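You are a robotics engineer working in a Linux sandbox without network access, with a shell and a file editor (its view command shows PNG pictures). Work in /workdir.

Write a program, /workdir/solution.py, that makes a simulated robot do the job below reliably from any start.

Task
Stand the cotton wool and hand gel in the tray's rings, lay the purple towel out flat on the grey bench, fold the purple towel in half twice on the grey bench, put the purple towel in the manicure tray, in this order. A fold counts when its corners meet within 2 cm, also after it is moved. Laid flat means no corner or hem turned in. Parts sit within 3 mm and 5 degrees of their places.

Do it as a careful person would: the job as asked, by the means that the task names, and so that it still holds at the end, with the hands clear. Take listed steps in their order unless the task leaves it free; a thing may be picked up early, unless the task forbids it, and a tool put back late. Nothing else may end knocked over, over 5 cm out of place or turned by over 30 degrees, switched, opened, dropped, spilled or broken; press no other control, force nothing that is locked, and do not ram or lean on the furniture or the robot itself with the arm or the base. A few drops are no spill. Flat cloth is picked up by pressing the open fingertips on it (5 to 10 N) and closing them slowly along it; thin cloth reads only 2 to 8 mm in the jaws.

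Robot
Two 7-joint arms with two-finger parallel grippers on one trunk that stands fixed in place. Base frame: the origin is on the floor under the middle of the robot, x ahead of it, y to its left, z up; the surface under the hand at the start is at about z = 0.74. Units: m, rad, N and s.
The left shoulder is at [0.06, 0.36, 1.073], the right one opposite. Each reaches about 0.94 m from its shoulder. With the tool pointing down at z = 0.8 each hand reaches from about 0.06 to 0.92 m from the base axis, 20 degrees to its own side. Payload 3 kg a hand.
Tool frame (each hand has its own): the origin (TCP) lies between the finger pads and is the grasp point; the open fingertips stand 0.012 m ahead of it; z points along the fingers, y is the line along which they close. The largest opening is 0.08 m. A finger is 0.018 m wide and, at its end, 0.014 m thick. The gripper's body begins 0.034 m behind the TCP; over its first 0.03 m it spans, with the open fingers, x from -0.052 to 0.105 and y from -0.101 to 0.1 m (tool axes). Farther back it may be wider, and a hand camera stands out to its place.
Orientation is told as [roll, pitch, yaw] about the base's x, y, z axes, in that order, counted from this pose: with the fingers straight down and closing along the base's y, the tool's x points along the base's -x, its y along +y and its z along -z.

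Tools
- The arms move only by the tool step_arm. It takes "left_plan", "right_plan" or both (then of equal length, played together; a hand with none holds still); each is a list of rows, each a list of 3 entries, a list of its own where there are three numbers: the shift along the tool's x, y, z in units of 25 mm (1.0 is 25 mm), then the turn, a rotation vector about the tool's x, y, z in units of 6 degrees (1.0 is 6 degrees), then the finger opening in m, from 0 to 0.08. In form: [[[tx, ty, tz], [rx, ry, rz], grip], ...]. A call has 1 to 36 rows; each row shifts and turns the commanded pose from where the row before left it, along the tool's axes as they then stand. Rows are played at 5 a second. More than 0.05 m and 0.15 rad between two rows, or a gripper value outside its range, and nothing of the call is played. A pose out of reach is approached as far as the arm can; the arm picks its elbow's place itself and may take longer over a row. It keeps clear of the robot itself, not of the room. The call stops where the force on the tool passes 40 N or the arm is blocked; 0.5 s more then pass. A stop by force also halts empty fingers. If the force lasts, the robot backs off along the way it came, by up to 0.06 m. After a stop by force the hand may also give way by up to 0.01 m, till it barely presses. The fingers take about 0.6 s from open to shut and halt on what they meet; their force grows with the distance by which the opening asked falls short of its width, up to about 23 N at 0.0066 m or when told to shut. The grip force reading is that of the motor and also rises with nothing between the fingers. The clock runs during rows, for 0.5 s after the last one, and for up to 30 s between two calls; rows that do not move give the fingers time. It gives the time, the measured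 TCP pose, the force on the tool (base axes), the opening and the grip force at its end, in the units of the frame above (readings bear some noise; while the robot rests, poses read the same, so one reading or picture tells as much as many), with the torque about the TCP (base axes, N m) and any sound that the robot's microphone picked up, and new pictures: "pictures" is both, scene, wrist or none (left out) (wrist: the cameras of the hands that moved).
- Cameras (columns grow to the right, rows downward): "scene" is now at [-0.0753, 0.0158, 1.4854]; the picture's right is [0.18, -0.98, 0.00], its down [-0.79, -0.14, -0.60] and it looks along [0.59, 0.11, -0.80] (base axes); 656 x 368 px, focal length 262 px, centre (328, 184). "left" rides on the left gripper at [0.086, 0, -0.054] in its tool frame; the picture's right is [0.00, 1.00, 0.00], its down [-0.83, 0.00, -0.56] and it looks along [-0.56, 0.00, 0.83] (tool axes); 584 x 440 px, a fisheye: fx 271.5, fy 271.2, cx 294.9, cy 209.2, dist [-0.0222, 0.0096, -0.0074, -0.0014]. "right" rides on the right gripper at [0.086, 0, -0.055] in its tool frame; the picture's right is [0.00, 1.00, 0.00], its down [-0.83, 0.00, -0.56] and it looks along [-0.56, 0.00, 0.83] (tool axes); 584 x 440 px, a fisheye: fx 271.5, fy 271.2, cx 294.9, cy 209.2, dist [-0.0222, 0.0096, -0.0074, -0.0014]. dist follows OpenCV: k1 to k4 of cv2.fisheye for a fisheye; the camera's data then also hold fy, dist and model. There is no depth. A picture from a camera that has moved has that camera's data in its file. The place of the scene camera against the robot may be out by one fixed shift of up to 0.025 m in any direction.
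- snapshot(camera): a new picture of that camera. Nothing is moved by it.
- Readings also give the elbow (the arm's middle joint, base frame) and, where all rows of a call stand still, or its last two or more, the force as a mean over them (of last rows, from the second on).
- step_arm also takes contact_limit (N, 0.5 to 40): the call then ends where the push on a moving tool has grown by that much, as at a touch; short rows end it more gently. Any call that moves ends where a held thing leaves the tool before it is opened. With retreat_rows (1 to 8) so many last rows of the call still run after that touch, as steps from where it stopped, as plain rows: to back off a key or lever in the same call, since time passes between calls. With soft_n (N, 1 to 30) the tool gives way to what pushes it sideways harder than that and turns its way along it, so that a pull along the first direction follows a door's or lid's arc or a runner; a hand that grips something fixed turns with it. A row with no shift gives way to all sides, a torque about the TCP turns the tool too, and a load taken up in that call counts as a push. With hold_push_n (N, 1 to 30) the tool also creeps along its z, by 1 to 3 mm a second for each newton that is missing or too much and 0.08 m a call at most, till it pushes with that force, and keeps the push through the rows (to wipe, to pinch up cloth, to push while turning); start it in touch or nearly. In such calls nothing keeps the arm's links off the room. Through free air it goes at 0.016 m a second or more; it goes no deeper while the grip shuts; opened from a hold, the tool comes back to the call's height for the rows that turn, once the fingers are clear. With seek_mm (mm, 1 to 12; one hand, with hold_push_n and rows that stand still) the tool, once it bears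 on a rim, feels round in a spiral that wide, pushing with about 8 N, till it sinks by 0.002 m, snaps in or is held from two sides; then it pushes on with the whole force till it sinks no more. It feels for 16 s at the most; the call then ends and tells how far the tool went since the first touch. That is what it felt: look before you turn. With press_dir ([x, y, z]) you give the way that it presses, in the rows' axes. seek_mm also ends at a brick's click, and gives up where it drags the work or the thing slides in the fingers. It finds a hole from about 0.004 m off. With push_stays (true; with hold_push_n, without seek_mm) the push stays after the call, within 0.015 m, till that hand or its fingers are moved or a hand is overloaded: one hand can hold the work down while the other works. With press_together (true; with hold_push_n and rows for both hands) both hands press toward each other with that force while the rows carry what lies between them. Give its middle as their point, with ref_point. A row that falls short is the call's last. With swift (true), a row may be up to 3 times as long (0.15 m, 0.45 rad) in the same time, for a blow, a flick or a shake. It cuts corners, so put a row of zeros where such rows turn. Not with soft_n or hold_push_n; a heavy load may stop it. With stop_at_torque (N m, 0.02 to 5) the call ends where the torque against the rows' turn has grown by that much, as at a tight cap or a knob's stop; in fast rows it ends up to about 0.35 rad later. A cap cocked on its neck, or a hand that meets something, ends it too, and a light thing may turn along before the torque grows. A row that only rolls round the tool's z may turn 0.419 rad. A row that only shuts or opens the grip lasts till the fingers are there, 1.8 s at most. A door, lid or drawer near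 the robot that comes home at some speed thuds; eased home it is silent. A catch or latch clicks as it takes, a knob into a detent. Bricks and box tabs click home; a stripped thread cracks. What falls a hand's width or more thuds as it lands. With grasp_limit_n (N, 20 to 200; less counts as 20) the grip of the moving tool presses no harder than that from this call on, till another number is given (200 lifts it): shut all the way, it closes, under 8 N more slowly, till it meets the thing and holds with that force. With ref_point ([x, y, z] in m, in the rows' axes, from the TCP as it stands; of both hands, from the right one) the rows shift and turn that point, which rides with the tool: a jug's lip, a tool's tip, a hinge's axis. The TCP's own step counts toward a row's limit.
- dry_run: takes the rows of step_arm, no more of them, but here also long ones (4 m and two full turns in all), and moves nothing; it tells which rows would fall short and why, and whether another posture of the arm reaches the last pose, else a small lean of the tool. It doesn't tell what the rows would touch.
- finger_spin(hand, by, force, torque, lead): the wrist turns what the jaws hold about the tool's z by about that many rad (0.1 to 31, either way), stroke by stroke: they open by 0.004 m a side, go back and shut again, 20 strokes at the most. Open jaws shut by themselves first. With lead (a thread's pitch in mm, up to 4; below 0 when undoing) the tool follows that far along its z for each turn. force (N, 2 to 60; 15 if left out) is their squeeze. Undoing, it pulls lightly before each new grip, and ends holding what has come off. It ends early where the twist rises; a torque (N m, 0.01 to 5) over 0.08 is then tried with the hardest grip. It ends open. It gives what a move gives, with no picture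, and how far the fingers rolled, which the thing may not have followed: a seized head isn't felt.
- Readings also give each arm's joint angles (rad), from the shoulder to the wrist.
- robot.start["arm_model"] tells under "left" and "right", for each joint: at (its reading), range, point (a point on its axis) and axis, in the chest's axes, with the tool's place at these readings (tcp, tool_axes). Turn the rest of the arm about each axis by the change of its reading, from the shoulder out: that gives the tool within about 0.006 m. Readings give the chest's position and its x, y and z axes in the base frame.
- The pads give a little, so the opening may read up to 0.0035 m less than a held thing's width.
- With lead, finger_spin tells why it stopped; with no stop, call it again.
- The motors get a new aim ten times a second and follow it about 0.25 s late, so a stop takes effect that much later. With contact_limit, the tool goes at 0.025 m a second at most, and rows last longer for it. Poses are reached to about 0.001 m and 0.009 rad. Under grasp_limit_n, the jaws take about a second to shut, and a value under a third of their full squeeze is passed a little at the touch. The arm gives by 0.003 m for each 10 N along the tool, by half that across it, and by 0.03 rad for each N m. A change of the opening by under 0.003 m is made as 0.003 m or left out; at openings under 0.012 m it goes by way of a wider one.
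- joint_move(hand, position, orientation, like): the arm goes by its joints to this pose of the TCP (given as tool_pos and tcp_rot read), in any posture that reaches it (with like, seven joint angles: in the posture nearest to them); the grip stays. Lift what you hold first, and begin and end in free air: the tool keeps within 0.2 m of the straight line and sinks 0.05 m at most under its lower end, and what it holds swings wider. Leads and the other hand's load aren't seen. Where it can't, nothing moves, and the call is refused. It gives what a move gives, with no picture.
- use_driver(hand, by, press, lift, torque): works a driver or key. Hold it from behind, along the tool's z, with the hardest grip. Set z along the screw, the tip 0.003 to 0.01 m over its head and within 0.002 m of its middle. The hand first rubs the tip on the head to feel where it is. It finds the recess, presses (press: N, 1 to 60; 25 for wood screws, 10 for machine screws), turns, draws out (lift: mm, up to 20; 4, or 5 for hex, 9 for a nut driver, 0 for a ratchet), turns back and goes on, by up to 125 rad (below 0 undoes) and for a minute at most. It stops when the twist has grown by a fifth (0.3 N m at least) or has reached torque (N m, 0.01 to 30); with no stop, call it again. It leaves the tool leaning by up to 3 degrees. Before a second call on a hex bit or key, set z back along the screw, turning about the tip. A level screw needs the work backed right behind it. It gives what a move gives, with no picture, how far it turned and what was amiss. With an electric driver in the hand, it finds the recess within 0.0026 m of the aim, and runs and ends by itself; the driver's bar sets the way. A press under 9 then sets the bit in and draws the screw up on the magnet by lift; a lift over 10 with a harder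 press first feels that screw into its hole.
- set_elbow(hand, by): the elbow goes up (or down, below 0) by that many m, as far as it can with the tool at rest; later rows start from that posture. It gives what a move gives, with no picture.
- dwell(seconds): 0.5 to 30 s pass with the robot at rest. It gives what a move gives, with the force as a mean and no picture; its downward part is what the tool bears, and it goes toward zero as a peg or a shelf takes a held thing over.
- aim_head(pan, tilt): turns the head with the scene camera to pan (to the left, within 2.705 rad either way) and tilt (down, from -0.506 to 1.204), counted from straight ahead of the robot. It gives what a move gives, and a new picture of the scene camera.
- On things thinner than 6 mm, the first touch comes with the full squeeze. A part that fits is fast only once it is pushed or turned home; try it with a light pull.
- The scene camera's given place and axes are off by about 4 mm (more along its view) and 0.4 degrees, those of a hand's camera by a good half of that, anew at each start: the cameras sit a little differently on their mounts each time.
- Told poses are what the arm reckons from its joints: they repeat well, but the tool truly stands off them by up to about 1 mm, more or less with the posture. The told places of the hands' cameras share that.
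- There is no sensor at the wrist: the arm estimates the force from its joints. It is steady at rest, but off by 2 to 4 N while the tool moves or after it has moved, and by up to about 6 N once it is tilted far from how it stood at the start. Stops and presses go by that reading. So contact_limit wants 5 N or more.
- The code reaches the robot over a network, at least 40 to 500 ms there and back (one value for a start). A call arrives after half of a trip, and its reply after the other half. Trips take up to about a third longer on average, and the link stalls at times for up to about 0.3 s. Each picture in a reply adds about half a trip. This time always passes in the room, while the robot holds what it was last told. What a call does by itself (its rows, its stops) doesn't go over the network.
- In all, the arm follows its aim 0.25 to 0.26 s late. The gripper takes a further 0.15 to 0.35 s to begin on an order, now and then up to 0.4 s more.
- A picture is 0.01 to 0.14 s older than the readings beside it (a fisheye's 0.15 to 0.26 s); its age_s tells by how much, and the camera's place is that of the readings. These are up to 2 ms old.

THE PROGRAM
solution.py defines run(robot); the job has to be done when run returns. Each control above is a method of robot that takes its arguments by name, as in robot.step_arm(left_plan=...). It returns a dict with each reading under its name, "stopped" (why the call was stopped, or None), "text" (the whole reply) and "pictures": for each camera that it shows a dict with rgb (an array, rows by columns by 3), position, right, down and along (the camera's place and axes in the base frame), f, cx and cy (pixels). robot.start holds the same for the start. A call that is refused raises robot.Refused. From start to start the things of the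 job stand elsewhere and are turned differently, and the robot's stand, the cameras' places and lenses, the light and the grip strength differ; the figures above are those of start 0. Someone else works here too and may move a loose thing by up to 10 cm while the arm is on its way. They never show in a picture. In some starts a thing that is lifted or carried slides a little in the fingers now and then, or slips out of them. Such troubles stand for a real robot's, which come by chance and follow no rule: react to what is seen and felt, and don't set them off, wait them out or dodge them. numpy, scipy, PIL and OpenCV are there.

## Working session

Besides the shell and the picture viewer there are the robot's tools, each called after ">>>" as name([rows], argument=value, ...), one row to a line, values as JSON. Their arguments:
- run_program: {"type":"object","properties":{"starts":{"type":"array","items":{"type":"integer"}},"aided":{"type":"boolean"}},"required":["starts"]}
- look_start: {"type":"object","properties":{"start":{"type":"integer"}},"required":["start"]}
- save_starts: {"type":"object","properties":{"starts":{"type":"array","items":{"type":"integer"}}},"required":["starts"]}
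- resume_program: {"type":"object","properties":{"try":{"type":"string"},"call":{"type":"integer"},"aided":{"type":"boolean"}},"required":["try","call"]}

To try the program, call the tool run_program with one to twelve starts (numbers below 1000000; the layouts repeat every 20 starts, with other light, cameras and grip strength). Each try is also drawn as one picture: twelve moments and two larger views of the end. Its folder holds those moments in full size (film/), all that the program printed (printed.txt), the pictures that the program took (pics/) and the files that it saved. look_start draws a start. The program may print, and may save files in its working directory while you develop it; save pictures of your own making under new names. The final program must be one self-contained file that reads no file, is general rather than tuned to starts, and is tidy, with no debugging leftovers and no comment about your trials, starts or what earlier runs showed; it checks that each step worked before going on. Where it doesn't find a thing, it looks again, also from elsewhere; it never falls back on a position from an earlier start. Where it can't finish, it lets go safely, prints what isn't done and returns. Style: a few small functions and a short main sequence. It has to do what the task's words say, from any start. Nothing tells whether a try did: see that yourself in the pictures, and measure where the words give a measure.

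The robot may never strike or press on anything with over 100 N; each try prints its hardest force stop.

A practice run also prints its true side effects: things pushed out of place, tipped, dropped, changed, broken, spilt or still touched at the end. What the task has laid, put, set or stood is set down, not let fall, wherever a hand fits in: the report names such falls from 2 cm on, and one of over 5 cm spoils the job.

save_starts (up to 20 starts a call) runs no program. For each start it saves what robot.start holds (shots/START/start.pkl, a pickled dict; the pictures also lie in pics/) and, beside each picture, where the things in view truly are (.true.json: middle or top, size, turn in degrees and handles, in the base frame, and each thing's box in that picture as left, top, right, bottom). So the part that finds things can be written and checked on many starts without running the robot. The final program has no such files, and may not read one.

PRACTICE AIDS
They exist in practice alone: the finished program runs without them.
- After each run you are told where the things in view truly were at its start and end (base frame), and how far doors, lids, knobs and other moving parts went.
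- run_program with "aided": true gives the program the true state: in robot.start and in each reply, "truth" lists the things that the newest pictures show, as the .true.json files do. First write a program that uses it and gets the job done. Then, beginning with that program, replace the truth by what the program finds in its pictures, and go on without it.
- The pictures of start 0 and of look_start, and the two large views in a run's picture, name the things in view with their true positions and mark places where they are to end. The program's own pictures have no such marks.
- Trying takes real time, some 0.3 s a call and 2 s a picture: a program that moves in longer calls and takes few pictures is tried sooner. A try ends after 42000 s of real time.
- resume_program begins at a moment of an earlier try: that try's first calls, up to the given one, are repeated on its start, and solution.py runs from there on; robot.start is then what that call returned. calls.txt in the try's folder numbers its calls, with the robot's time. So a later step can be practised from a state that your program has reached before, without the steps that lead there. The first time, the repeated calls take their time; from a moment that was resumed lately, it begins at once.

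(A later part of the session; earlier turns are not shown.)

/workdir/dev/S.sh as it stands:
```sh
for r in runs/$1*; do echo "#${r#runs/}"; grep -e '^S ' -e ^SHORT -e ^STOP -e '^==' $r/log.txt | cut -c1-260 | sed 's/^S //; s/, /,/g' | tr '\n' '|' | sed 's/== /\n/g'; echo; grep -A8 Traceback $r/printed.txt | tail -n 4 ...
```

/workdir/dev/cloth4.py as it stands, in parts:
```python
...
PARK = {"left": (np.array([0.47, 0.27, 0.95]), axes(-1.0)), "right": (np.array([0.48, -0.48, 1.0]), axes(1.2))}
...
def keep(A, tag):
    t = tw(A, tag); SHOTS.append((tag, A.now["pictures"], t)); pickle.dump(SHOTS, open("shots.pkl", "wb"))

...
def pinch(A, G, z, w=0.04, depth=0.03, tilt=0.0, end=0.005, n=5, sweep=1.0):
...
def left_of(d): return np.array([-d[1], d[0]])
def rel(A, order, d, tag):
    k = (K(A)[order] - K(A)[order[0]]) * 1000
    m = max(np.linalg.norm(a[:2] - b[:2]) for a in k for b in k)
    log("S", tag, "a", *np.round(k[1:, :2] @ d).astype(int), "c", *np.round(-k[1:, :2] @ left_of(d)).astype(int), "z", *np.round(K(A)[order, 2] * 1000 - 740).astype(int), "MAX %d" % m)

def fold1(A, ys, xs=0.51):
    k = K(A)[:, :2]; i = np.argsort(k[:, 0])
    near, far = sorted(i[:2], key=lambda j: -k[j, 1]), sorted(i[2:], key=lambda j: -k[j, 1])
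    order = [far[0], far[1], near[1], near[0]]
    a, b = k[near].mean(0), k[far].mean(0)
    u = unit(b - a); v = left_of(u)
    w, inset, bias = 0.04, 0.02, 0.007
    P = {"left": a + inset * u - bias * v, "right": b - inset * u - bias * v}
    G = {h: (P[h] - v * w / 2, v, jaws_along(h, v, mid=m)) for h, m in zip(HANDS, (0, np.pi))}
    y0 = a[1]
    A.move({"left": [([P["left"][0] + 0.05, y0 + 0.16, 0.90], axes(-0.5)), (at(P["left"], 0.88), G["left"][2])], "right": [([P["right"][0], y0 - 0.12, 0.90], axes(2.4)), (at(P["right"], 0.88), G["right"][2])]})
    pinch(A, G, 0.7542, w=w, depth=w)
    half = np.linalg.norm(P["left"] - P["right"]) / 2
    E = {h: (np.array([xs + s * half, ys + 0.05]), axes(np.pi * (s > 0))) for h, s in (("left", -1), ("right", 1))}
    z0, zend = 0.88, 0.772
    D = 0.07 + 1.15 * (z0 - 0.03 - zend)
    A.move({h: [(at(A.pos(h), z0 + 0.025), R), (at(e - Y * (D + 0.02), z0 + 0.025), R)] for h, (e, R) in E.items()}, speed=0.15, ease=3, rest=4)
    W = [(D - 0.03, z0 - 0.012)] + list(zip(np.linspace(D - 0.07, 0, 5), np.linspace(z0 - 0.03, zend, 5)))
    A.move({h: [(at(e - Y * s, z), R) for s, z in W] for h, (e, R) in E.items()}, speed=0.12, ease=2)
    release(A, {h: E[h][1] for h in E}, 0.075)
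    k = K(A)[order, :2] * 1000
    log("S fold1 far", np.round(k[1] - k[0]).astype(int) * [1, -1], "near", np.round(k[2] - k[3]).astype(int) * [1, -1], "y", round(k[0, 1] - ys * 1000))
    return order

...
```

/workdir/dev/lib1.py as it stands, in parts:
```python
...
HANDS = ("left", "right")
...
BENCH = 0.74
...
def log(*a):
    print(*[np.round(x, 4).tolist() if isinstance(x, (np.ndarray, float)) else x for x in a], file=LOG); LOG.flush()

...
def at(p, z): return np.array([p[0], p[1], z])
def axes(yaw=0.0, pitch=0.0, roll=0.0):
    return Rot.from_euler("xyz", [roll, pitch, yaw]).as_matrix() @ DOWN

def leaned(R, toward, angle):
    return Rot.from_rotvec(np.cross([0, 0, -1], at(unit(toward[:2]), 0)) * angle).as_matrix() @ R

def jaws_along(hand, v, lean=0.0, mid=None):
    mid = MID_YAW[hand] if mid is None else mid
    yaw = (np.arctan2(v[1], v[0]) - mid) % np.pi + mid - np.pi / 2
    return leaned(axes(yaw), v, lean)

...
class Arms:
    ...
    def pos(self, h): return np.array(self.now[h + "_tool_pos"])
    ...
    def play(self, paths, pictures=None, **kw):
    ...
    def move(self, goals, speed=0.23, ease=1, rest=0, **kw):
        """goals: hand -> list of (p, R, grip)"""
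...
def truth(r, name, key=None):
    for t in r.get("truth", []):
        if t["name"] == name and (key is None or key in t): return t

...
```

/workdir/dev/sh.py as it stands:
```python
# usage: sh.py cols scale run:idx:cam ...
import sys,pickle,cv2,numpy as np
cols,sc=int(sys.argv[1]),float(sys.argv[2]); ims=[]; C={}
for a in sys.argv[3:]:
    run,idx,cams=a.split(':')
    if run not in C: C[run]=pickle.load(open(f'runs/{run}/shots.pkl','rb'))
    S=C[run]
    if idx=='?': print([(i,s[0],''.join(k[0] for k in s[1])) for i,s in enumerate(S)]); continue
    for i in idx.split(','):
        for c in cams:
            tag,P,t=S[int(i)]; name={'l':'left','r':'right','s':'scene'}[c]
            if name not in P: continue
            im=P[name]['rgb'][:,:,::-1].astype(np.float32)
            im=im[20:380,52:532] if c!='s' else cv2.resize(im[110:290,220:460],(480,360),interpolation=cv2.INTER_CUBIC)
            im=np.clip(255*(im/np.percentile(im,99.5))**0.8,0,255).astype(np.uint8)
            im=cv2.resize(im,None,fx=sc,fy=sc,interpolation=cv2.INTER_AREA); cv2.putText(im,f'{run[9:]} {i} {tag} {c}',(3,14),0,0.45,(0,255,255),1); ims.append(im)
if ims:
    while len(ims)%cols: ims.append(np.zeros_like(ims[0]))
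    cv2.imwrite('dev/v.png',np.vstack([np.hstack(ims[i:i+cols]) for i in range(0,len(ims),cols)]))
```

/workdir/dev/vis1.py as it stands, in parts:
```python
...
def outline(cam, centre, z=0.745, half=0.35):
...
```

View /workdir/dev/v.png

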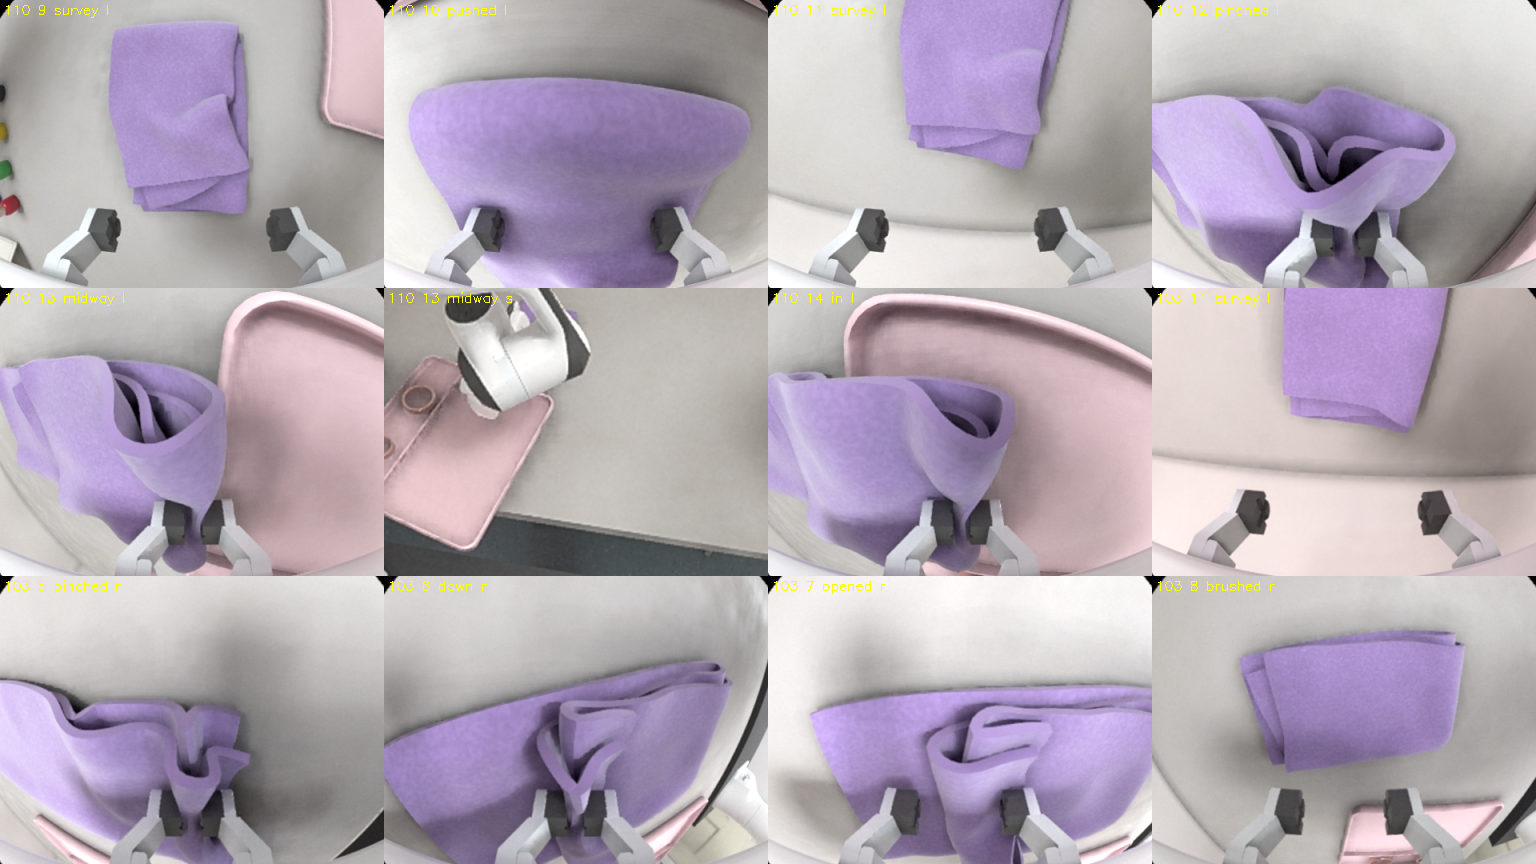

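```bash
cd /workdir
cat runs/014_start104/calls.txt | cut -c1-110 | sed -n 18,30p
python3 - <<'E'
src=open('dev/cloth4.py').read()
head=src[:src.index('def fold1(')]
open('dev/base.py','w').write(head+'''
def view(A, h, c, dist=0.27, yaw=0.0, pitch=0.2, **others):
    R = axes(yaw, pitch)
    p = at(c, BENCH) - R @ (np.array([-0.56, 0, 0.83]) * dist + [0.086, 0, -0.054])
    r = A.move({h: (p, R, 0.08), **others}, rest=1, pictures="wrist"); keep(A, "survey")
    return r["pictures"][h]

def stack(cam, c, u):
    P, _ = outline(cam, c, 0.753, 0.25)
    _, _, ang = cv2.minAreaRect(P.astype(np.float32))
    u = max((np.array([np.cos(q), np.sin(q)]) for q in np.radians(ang) + np.arange(4) * np.pi / 2), key=lambda d: d @ u)
    v = left_of(u); mid = lambda s: (s.min() + s.max()) / 2
    return u * mid(P @ u) + v * mid(P @ v), u, np.ptp(P @ u), np.ptp(P @ v)
''')
open('dev/e12.py','w').write('''
def carry(A, order, u, w, shift, z, goal, zrel):
    c = np.array(truth(A.now, "purple towel")["centre"][:2])
    c, u, ln, wd = stack(view(A, "left", c, right=PARK["right"]), c, u)
    log("== w", w, "shift", shift, "z", z, "zrel", zrel, "size %d %d" % (ln * 1000, wd * 1000)); rel(A, order, u, "before")
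    v = left_of(u); R = jaws_along("left", v, mid=0)
    pinch(A, {"left": (c + u * shift - v * w / 2, v, R)}, z, w=w, depth=w / 2, sweep=0, end=0.014, n=6) if 0 else pinch(A, {"left": (c + u * shift, v, R)}, z, w=w, depth=w / 2, sweep=0, end=0.014, n=6)
    rel(A, order, u, "pinched")
    A.move({"left": [(at(A.pos("left"), 0.86),), (at(goal, 0.86), axes(0))]}, speed=0.1, ease=2, rest=2, pictures="both"); keep(A, "hang"); u = X * np.sign(u[0]); rel(A, order, u, "hang")
    A.move({"left": (at(goal, zrel),)}, speed=0.06, pictures="wrist"); keep(A, "down"); rel(A, order, u, "down")
    A.move({"left": (at(goal, z + 0.002), None, 0.078)}, speed=0.03, rest=2, pictures="wrist"); keep(A, "opened")
    A.move({"left": (at(goal, 0.84),)}, speed=0.1, rest=1, pictures="wrist"); keep(A, "released"); rel(A, order, u, "after")
    return u

def run(robot):
    A = Arms(robot); u = -X; order = [1, 0, 3, 2]
    A.move({h: (None,) for h in HANDS}, pictures="wrist")
    try:
        for w, shift, z, goal, zrel in [(0.078, 0.0, 0.767, (0.5, -0.1), 0.775), (0.06, 0.02, 0.767, (0.5, -0.05), 0.775), (0.078, 0.03, 0.767, (0.5, -0.1), 0.775)]:
            u = carry(A, order, u, w, shift, z, goal, zrel)
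    except Short: pass
''')
E
cat dev/lib1.py dev/vis1.py dev/base.py dev/e12.py > solution.py
```

```text
18 50.0 s step_arm
19 51.2 s step_arm
20 53.2 s step_arm
21 58.0 s step_arm
22 59.4 s step_arm
23 62.5 s step_arm
24 69.1 s step_arm
25 70.7 s step_arm
26 71.9 s step_arm
27 75.4 s step_arm
28 80.5 s step_arm
29 86.9 s step_arm
30 90.4 s step_arm
```

>>> resume_program(try="runs/014_start104", call=23, aided=true)

```text
start 104: the program ran to its end; ended at 113 s after 25 calls; force stops 0; side effects: none; picture: runs/017_start104/film.png
truly, at the start (base frame, m): manicure tray middle [0.477, 0.251, 0.75], turned -93.0 degrees; cotton wool jar middle [0.539, 0.506, 0.774], turned -76.0 degrees; hand gel bottle middle [0.425, 0.469, 0.784], turned -102.0 degrees; purple towel middle [0.506, -0.053, 0.761], its own corners [[0.56, -0.017, 0.743], [0.492, 0.046, 0.743], [0.395, 0.026, 0.748], [0.457, -0.232, 0.75]], 33% lying open; grey bench top [0.647, -0.31, 0.74], turned 90.0 degrees; manicure tray top [0.475, 0.207, 0.744], turned 87.0 degrees; black powder jar middle [0.546, -0.39, 0.761], turned -90.0 degrees; yellow powder jar middle [0.611, -0.39, 0.761], turned -90.0 degrees; green lacquer bottle middle [0.676, -0.39, 0.774], turned -90.0 degrees; red lacquer bottle middle [0.741, -0.39, 0.774], turned -90.0 degrees
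truly, at the end (base frame, m): manicure tray middle [0.477, 0.251, 0.75], turned -93.0 degrees; cotton wool jar middle [0.539, 0.506, 0.774], turned -76.0 degrees; hand gel bottle middle [0.425, 0.469, 0.784], turned -102.0 degrees; purple towel middle [0.53, -0.099, 0.76], its own corners [[0.454, -0.16, 0.743], [0.483, -0.103, 0.751], [0.434, -0.154, 0.753], [0.413, -0.163, 0.743]], 23% lying open; grey bench top [0.647, -0.31, 0.74], turned 90.0 degrees; manicure tray top [0.475, 0.207, 0.744], turned 87.0 degrees; purple powder jar middle [0.546, -0.455, 0.761], turned -90.0 degrees; black powder jar middle [0.546, -0.39, 0.761], turned -90.0 degrees; beige powder jar middle [0.611, -0.455, 0.761], turned -90.0 degrees; stepped side middle [0.639, -0.519, 0.801], turned -90.0 degrees; yellow powder jar middle [0.611, -0.39, 0.761], turned -90.0 degrees; stepped side middle [0.639, -0.571, 0.801], turned -90.0 degrees; slotted block middle [0.639, -0.545, 0.748], turned -90.0 degrees; orange lacquer bottle middle [0.676, -0.455, 0.774], turned -90.0 degrees; silver glitter pot middle [0.551, -0.665, 0.753], turned -90.0 degrees; green lacquer bottle middle [0.676, -0.39, 0.774], turned -90.0 degrees
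```

```bash
cd /workdir; sh dev/S.sh 017; python3 dev/sh.py 5 0.64 017_start104:0,1,2,3,5:l 017_start104:6,7,8,9,11:l 017_start104:12,13,14,15,17:l 2>/dev/null
```

```text
#017_start104

w 0.078 shift 0.0 z 0.767 zrel 0.775 size 239 143|before a -1 37 22 c -12 -9 -6 z 3 8 4 16 MAX 37|pinch F [5] o [17.3] dt 4.5|pinched a -3 35 13 c -12 -12 -11 z 3 7 3 15 MAX 38|hang a -12 16 6 c -28 -33 -35 z 23 40 31 54 MAX 36|down a -20 20 4 c -45 -55 -47 z 3 3 3 15 MAX 58|after a 5 49 29 c -56 -51 -48 z 3 3 3 10 MAX 70|
w 0.06 shift 0.02 z 0.767 zrel 0.775 size 219 141|before a 5 49 29 c -56 -51 -48 z 3 3 3 10 MAX 70|pinch F [6] o [16.6] dt 3.9|pinched a -7 35 16 c -53 -60 -54 z 3 3 3 15 MAX 69|hang a 15 59 40 c -33 -34 -38 z 47 50 51 71 MAX 68|down a 11 54 33 c -60 -62 -55 z 2 3 3 12 MAX 82|after a 17 64 41 c -64 -63 -57 z 5 3 3 10 MAX 89|
w 0.078 shift 0.03 z 0.767 zrel 0.775 size 225 144|before a 21 68 45 c -63 -58 -54 z 5 3 3 10 MAX 89|STOP stopped in row 4 (left hand): the held thing left the tool; the commanded pose is now the measured one|pinch F [6] o [35.0] dt 2.7|pinched a 18 65 44 c -48 -50 -42 z 14 3 3 13 MAX 81|hang a 24 60 39 c -21 -45 -38 z 106 67 79 95 MAX 75|down a 24 61 40 c -34 -48 -38 z 24 3 3 14 MAX 77|after a 29 70 49 c -57 -60 -51 z 11 3 3 13 MAX 92|
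```

View /workdir/dev/v.png

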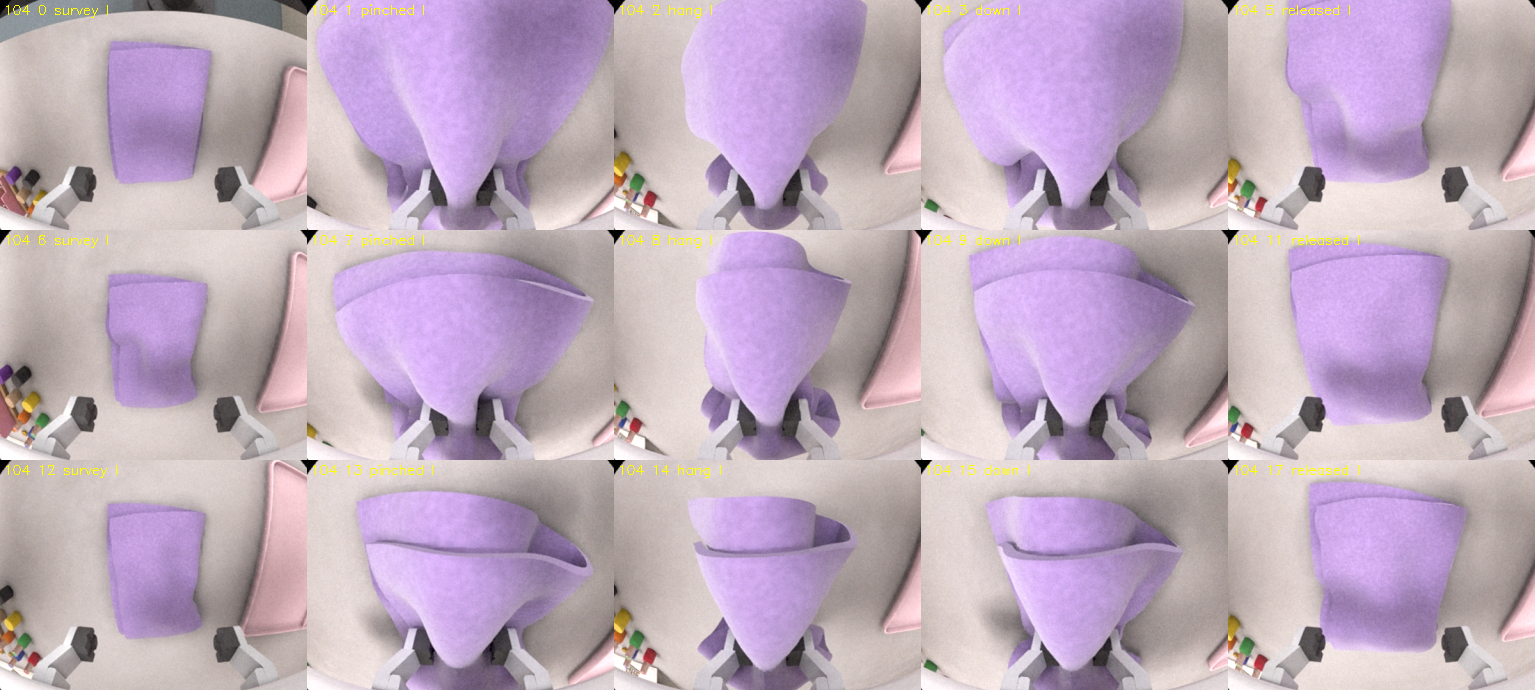

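```bash
cd /workdir; cat > dev/e12.py <<'E'

def carry(A, order, u, w, shift, off, drag, lean):
    z = 0.767
    c = np.array(truth(A.now, "purple towel")["centre"][:2])
    c, u, ln, wd = stack(view(A, "left", c, right=PARK["right"]), c, u)
    log("== w", w, "shift", shift, "off", off, "drag", drag, "lean", lean, "size %d %d" % (ln * 1000, wd * 1000)); rel(A, order, u, "before")
    v = -left_of(u); R = jaws_along("left", v, mid=0)
    pinch(A, {"left": (c + u * shift + v * (wd / 2 - off), v, R)}, z, w=w, depth=w / 2, sweep=0, end=0.014, n=6)
    rel(A, order, u, "pinched")
    goal = np.array([0.45, -0.08]); leg = wd - off - (w - 0.016) / 2; u = -X; R = axes(0)
    def P(s, z, t=0): return at(goal + Y * s, z), leaned(R, -Y, t)
    top = 0.752 + leg
    A.move({"left": [(at(A.pos("left"), top + 0.03),), P(-leg - drag - 0.02, top + 0.03, lean)]}, speed=0.1, ease=2, rest=2, pictures="wrist"); keep(A, "hang"); rel(A, order, u, "hang")
    A.move({"left": [P(-leg - drag, top + 0.008, lean), P(-leg * 0.7 - drag * 0.4, top - 0.3 * (top - 0.78), lean), P(-leg * 0.3, top - 0.75 * (top - 0.78), lean), P(0.008, 0.78, lean / 2), P(0, 0.772)]}, speed=0.06, ease=2, pictures="wrist"); keep(A, "down"); rel(A, order, u, "down")
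    path = [(*P((o - 0.016) / 2, 0.772), o) for o in np.linspace(0.016, w, 7)[1:]]
    A.play({"left": path + path[-1:] * 2})
    A.move({"left": (at(A.pos("left"), 0.84),)}, speed=0.1, rest=1, pictures="wrist"); keep(A, "released"); rel(A, order, u, "after")
    return u

def run(robot):
    A = Arms(robot); u = -X; order = [1, 0, 3, 2]
    A.move({h: (None,) for h in HANDS}, pictures="wrist")
    try:
        for par in [(0.07, 0.0, 0.05, 0.03, 0.2), (0.07, 0.02, 0.05, 0.03, 0.2), (0.06, 0.02, 0.04, 0.015, 0.2), (0.07, 0.02, 0.05, 0.015, 0.0)]:
            u = carry(A, order, u, *par)
    except Short: pass
E
cat dev/lib1.py dev/vis1.py dev/base.py dev/e12.py > solution.py
```

```text
(no output)
```

>>> resume_program(try="runs/014_start104", call=23, aided=true)

```text
start 104: the program ran to its end; ended at 136 s after 33 calls; force stops 0; side effects: none; picture: runs/018_start104/film.png
truly, at the start (base frame, m): manicure tray middle [0.477, 0.251, 0.75], turned -93.0 degrees; cotton wool jar middle [0.539, 0.506, 0.774], turned -76.0 degrees; hand gel bottle middle [0.425, 0.469, 0.784], turned -102.0 degrees; purple towel middle [0.506, -0.053, 0.761], its own corners [[0.56, -0.017, 0.743], [0.492, 0.046, 0.743], [0.395, 0.026, 0.748], [0.457, -0.232, 0.75]], 33% lying open; grey bench top [0.647, -0.31, 0.74], turned 90.0 degrees; manicure tray top [0.475, 0.207, 0.744], turned 87.0 degrees; black powder jar middle [0.546, -0.39, 0.761], turned -90.0 degrees; yellow powder jar middle [0.611, -0.39, 0.761], turned -90.0 degrees; green lacquer bottle middle [0.676, -0.39, 0.774], turned -90.0 degrees; red lacquer bottle middle [0.741, -0.39, 0.774], turned -90.0 degrees
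truly, at the end (base frame, m): manicure tray middle [0.477, 0.251, 0.75], turned -93.0 degrees; cotton wool jar middle [0.539, 0.506, 0.774], turned -76.0 degrees; hand gel bottle middle [0.425, 0.469, 0.784], turned -102.0 degrees; purple towel middle [0.475, -0.084, 0.763], its own corners [[0.419, -0.127, 0.753], [0.429, -0.11, 0.742], [0.403, -0.128, 0.76], [0.388, -0.143, 0.744]], 21% lying open; grey bench top [0.647, -0.31, 0.74], turned 90.0 degrees; manicure tray top [0.475, 0.207, 0.744], turned 87.0 degrees; purple powder jar middle [0.546, -0.455, 0.761], turned -90.0 degrees; black powder jar middle [0.546, -0.39, 0.761], turned -90.0 degrees; beige powder jar middle [0.611, -0.455, 0.761], turned -90.0 degrees; stepped side middle [0.639, -0.519, 0.801], turned -90.0 degrees; yellow powder jar middle [0.611, -0.39, 0.761], turned -90.0 degrees; stepped side middle [0.639, -0.571, 0.801], turned -90.0 degrees; slotted block middle [0.639, -0.545, 0.748], turned -90.0 degrees; orange lacquer bottle middle [0.676, -0.455, 0.774], turned -90.0 degrees; silver glitter pot middle [0.551, -0.665, 0.753], turned -90.0 degrees; green lacquer bottle middle [0.676, -0.39, 0.774], turned -90.0 degrees
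```

```bash
cd /workdir; sh dev/S.sh 018; python3 dev/sh.py 5 0.64 018_start104:0,1,2,3,4,5,6,7,8,9,10,11,12,13,14:l 2>/dev/null
```

```text
#018_start104

w 0.07 shift 0.0 off 0.05 drag 0.03 lean 0.2 size 239 143|before a -1 37 22 c -12 -9 -6 z 3 8 4 16 MAX 37|pinch F [3] o [11.0] dt 3.8|pinched a -2 37 17 c -11 -9 -6 z 3 8 3 16 MAX 38|hang a -42 -11 -25 c -79 -63 -90 z 3 3 3 20 MAX 93|down a -42 -2 -23 c -37 -36 -29 z 3 9 3 17 MAX 55|after a -42 -1 -21 c -35 -33 -26 z 3 8 3 15 MAX 54|
w 0.07 shift 0.02 off 0.05 drag 0.03 lean 0.2 size 216 134|before a -48 -8 -26 c -26 -32 -21 z 3 8 3 15 MAX 54|pinch F [7] o [18.5] dt 2.9|pinched a -43 -13 -33 c -15 -32 -17 z 3 12 3 16 MAX 45|hang a -20 17 -8 c -49 -54 -58 z 7 39 35 59 MAX 58|down a -29 5 -16 c -4 -18 -3 z 2 10 5 17 MAX 36|after a -27 10 -8 c -12 -21 -10 z 3 9 3 16 MAX 38|
w 0.06 shift 0.02 off 0.04 drag 0.015 lean 0.2 size 221 132|before a -29 6 -10 c -7 -23 -8 z 3 9 3 16 MAX 38|pinch F [9] o [18.2] dt 3.5|pinched a -28 7 -10 c -6 -26 -11 z 3 10 3 17 MAX 40|hang a 4 42 16 c -65 -74 -80 z 3 46 51 73 MAX 85|down a -3 27 11 c -1 -19 -1 z 2 22 13 27 MAX 34|after a 2 40 19 c 15 9 20 z 3 10 3 17 MAX 40|
w 0.07 shift 0.02 off 0.05 drag 0.015 lean 0.0 size 216 137|before a 5 41 22 c 14 2 16 z 3 10 3 17 MAX 40|pinch F [6] o [19.0] dt 3.8|pinched a 2 25 10 c 19 -2 18 z 3 11 5 22 MAX 31|hang a 2 21 3 c -39 -66 -64 z 3 44 39 67 MAX 69|down a 6 19 8 c -18 -47 -25 z 2 12 6 26 MAX 50|after a 10 41 26 c -17 -33 -18 z 2 13 4 20 MAX 52|
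```

View /workdir/dev/v.png

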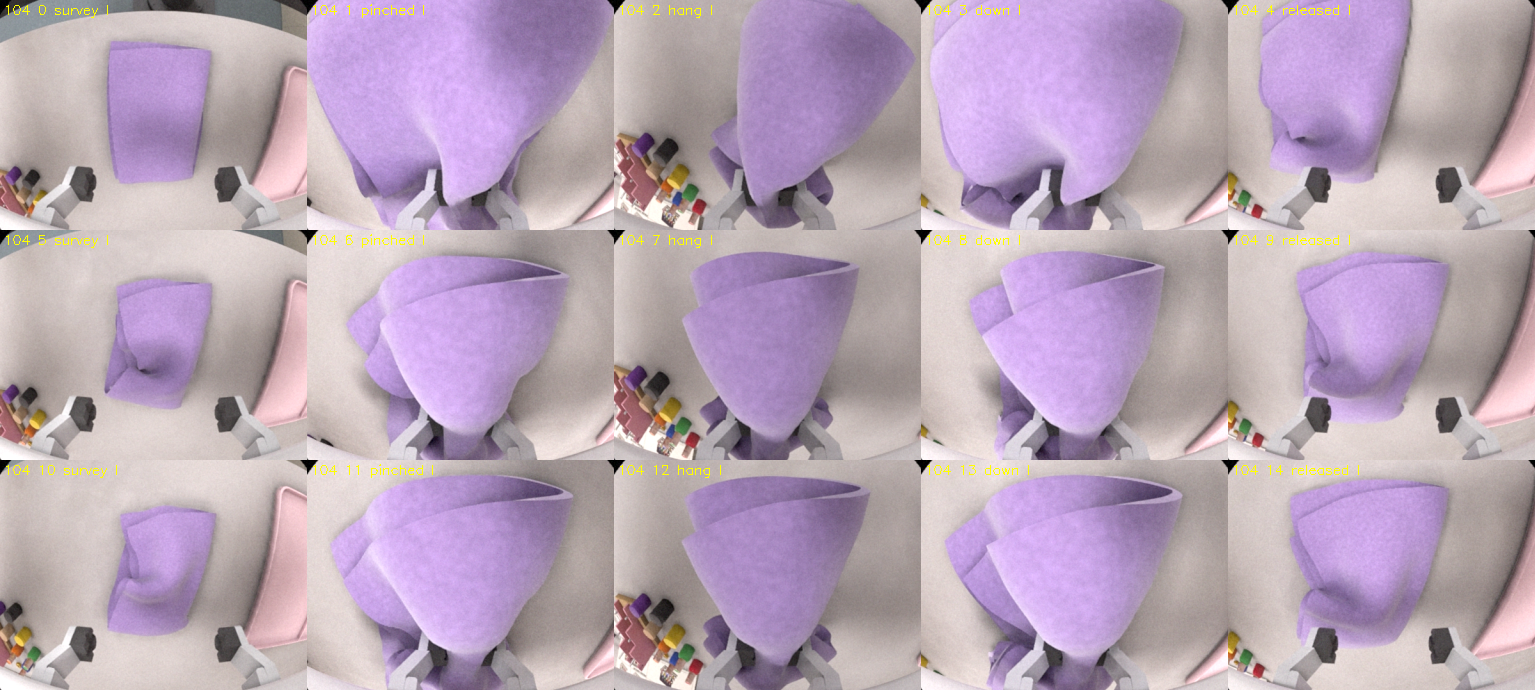

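```bash
cd /workdir
python3 dev/sh.py 4 0.8 016_start101:5,6,7,8:r 016_start108:5,6,7,8:r 014_start103:7,8,9,10:r 2>/dev/null
```

```text
(no output)
```

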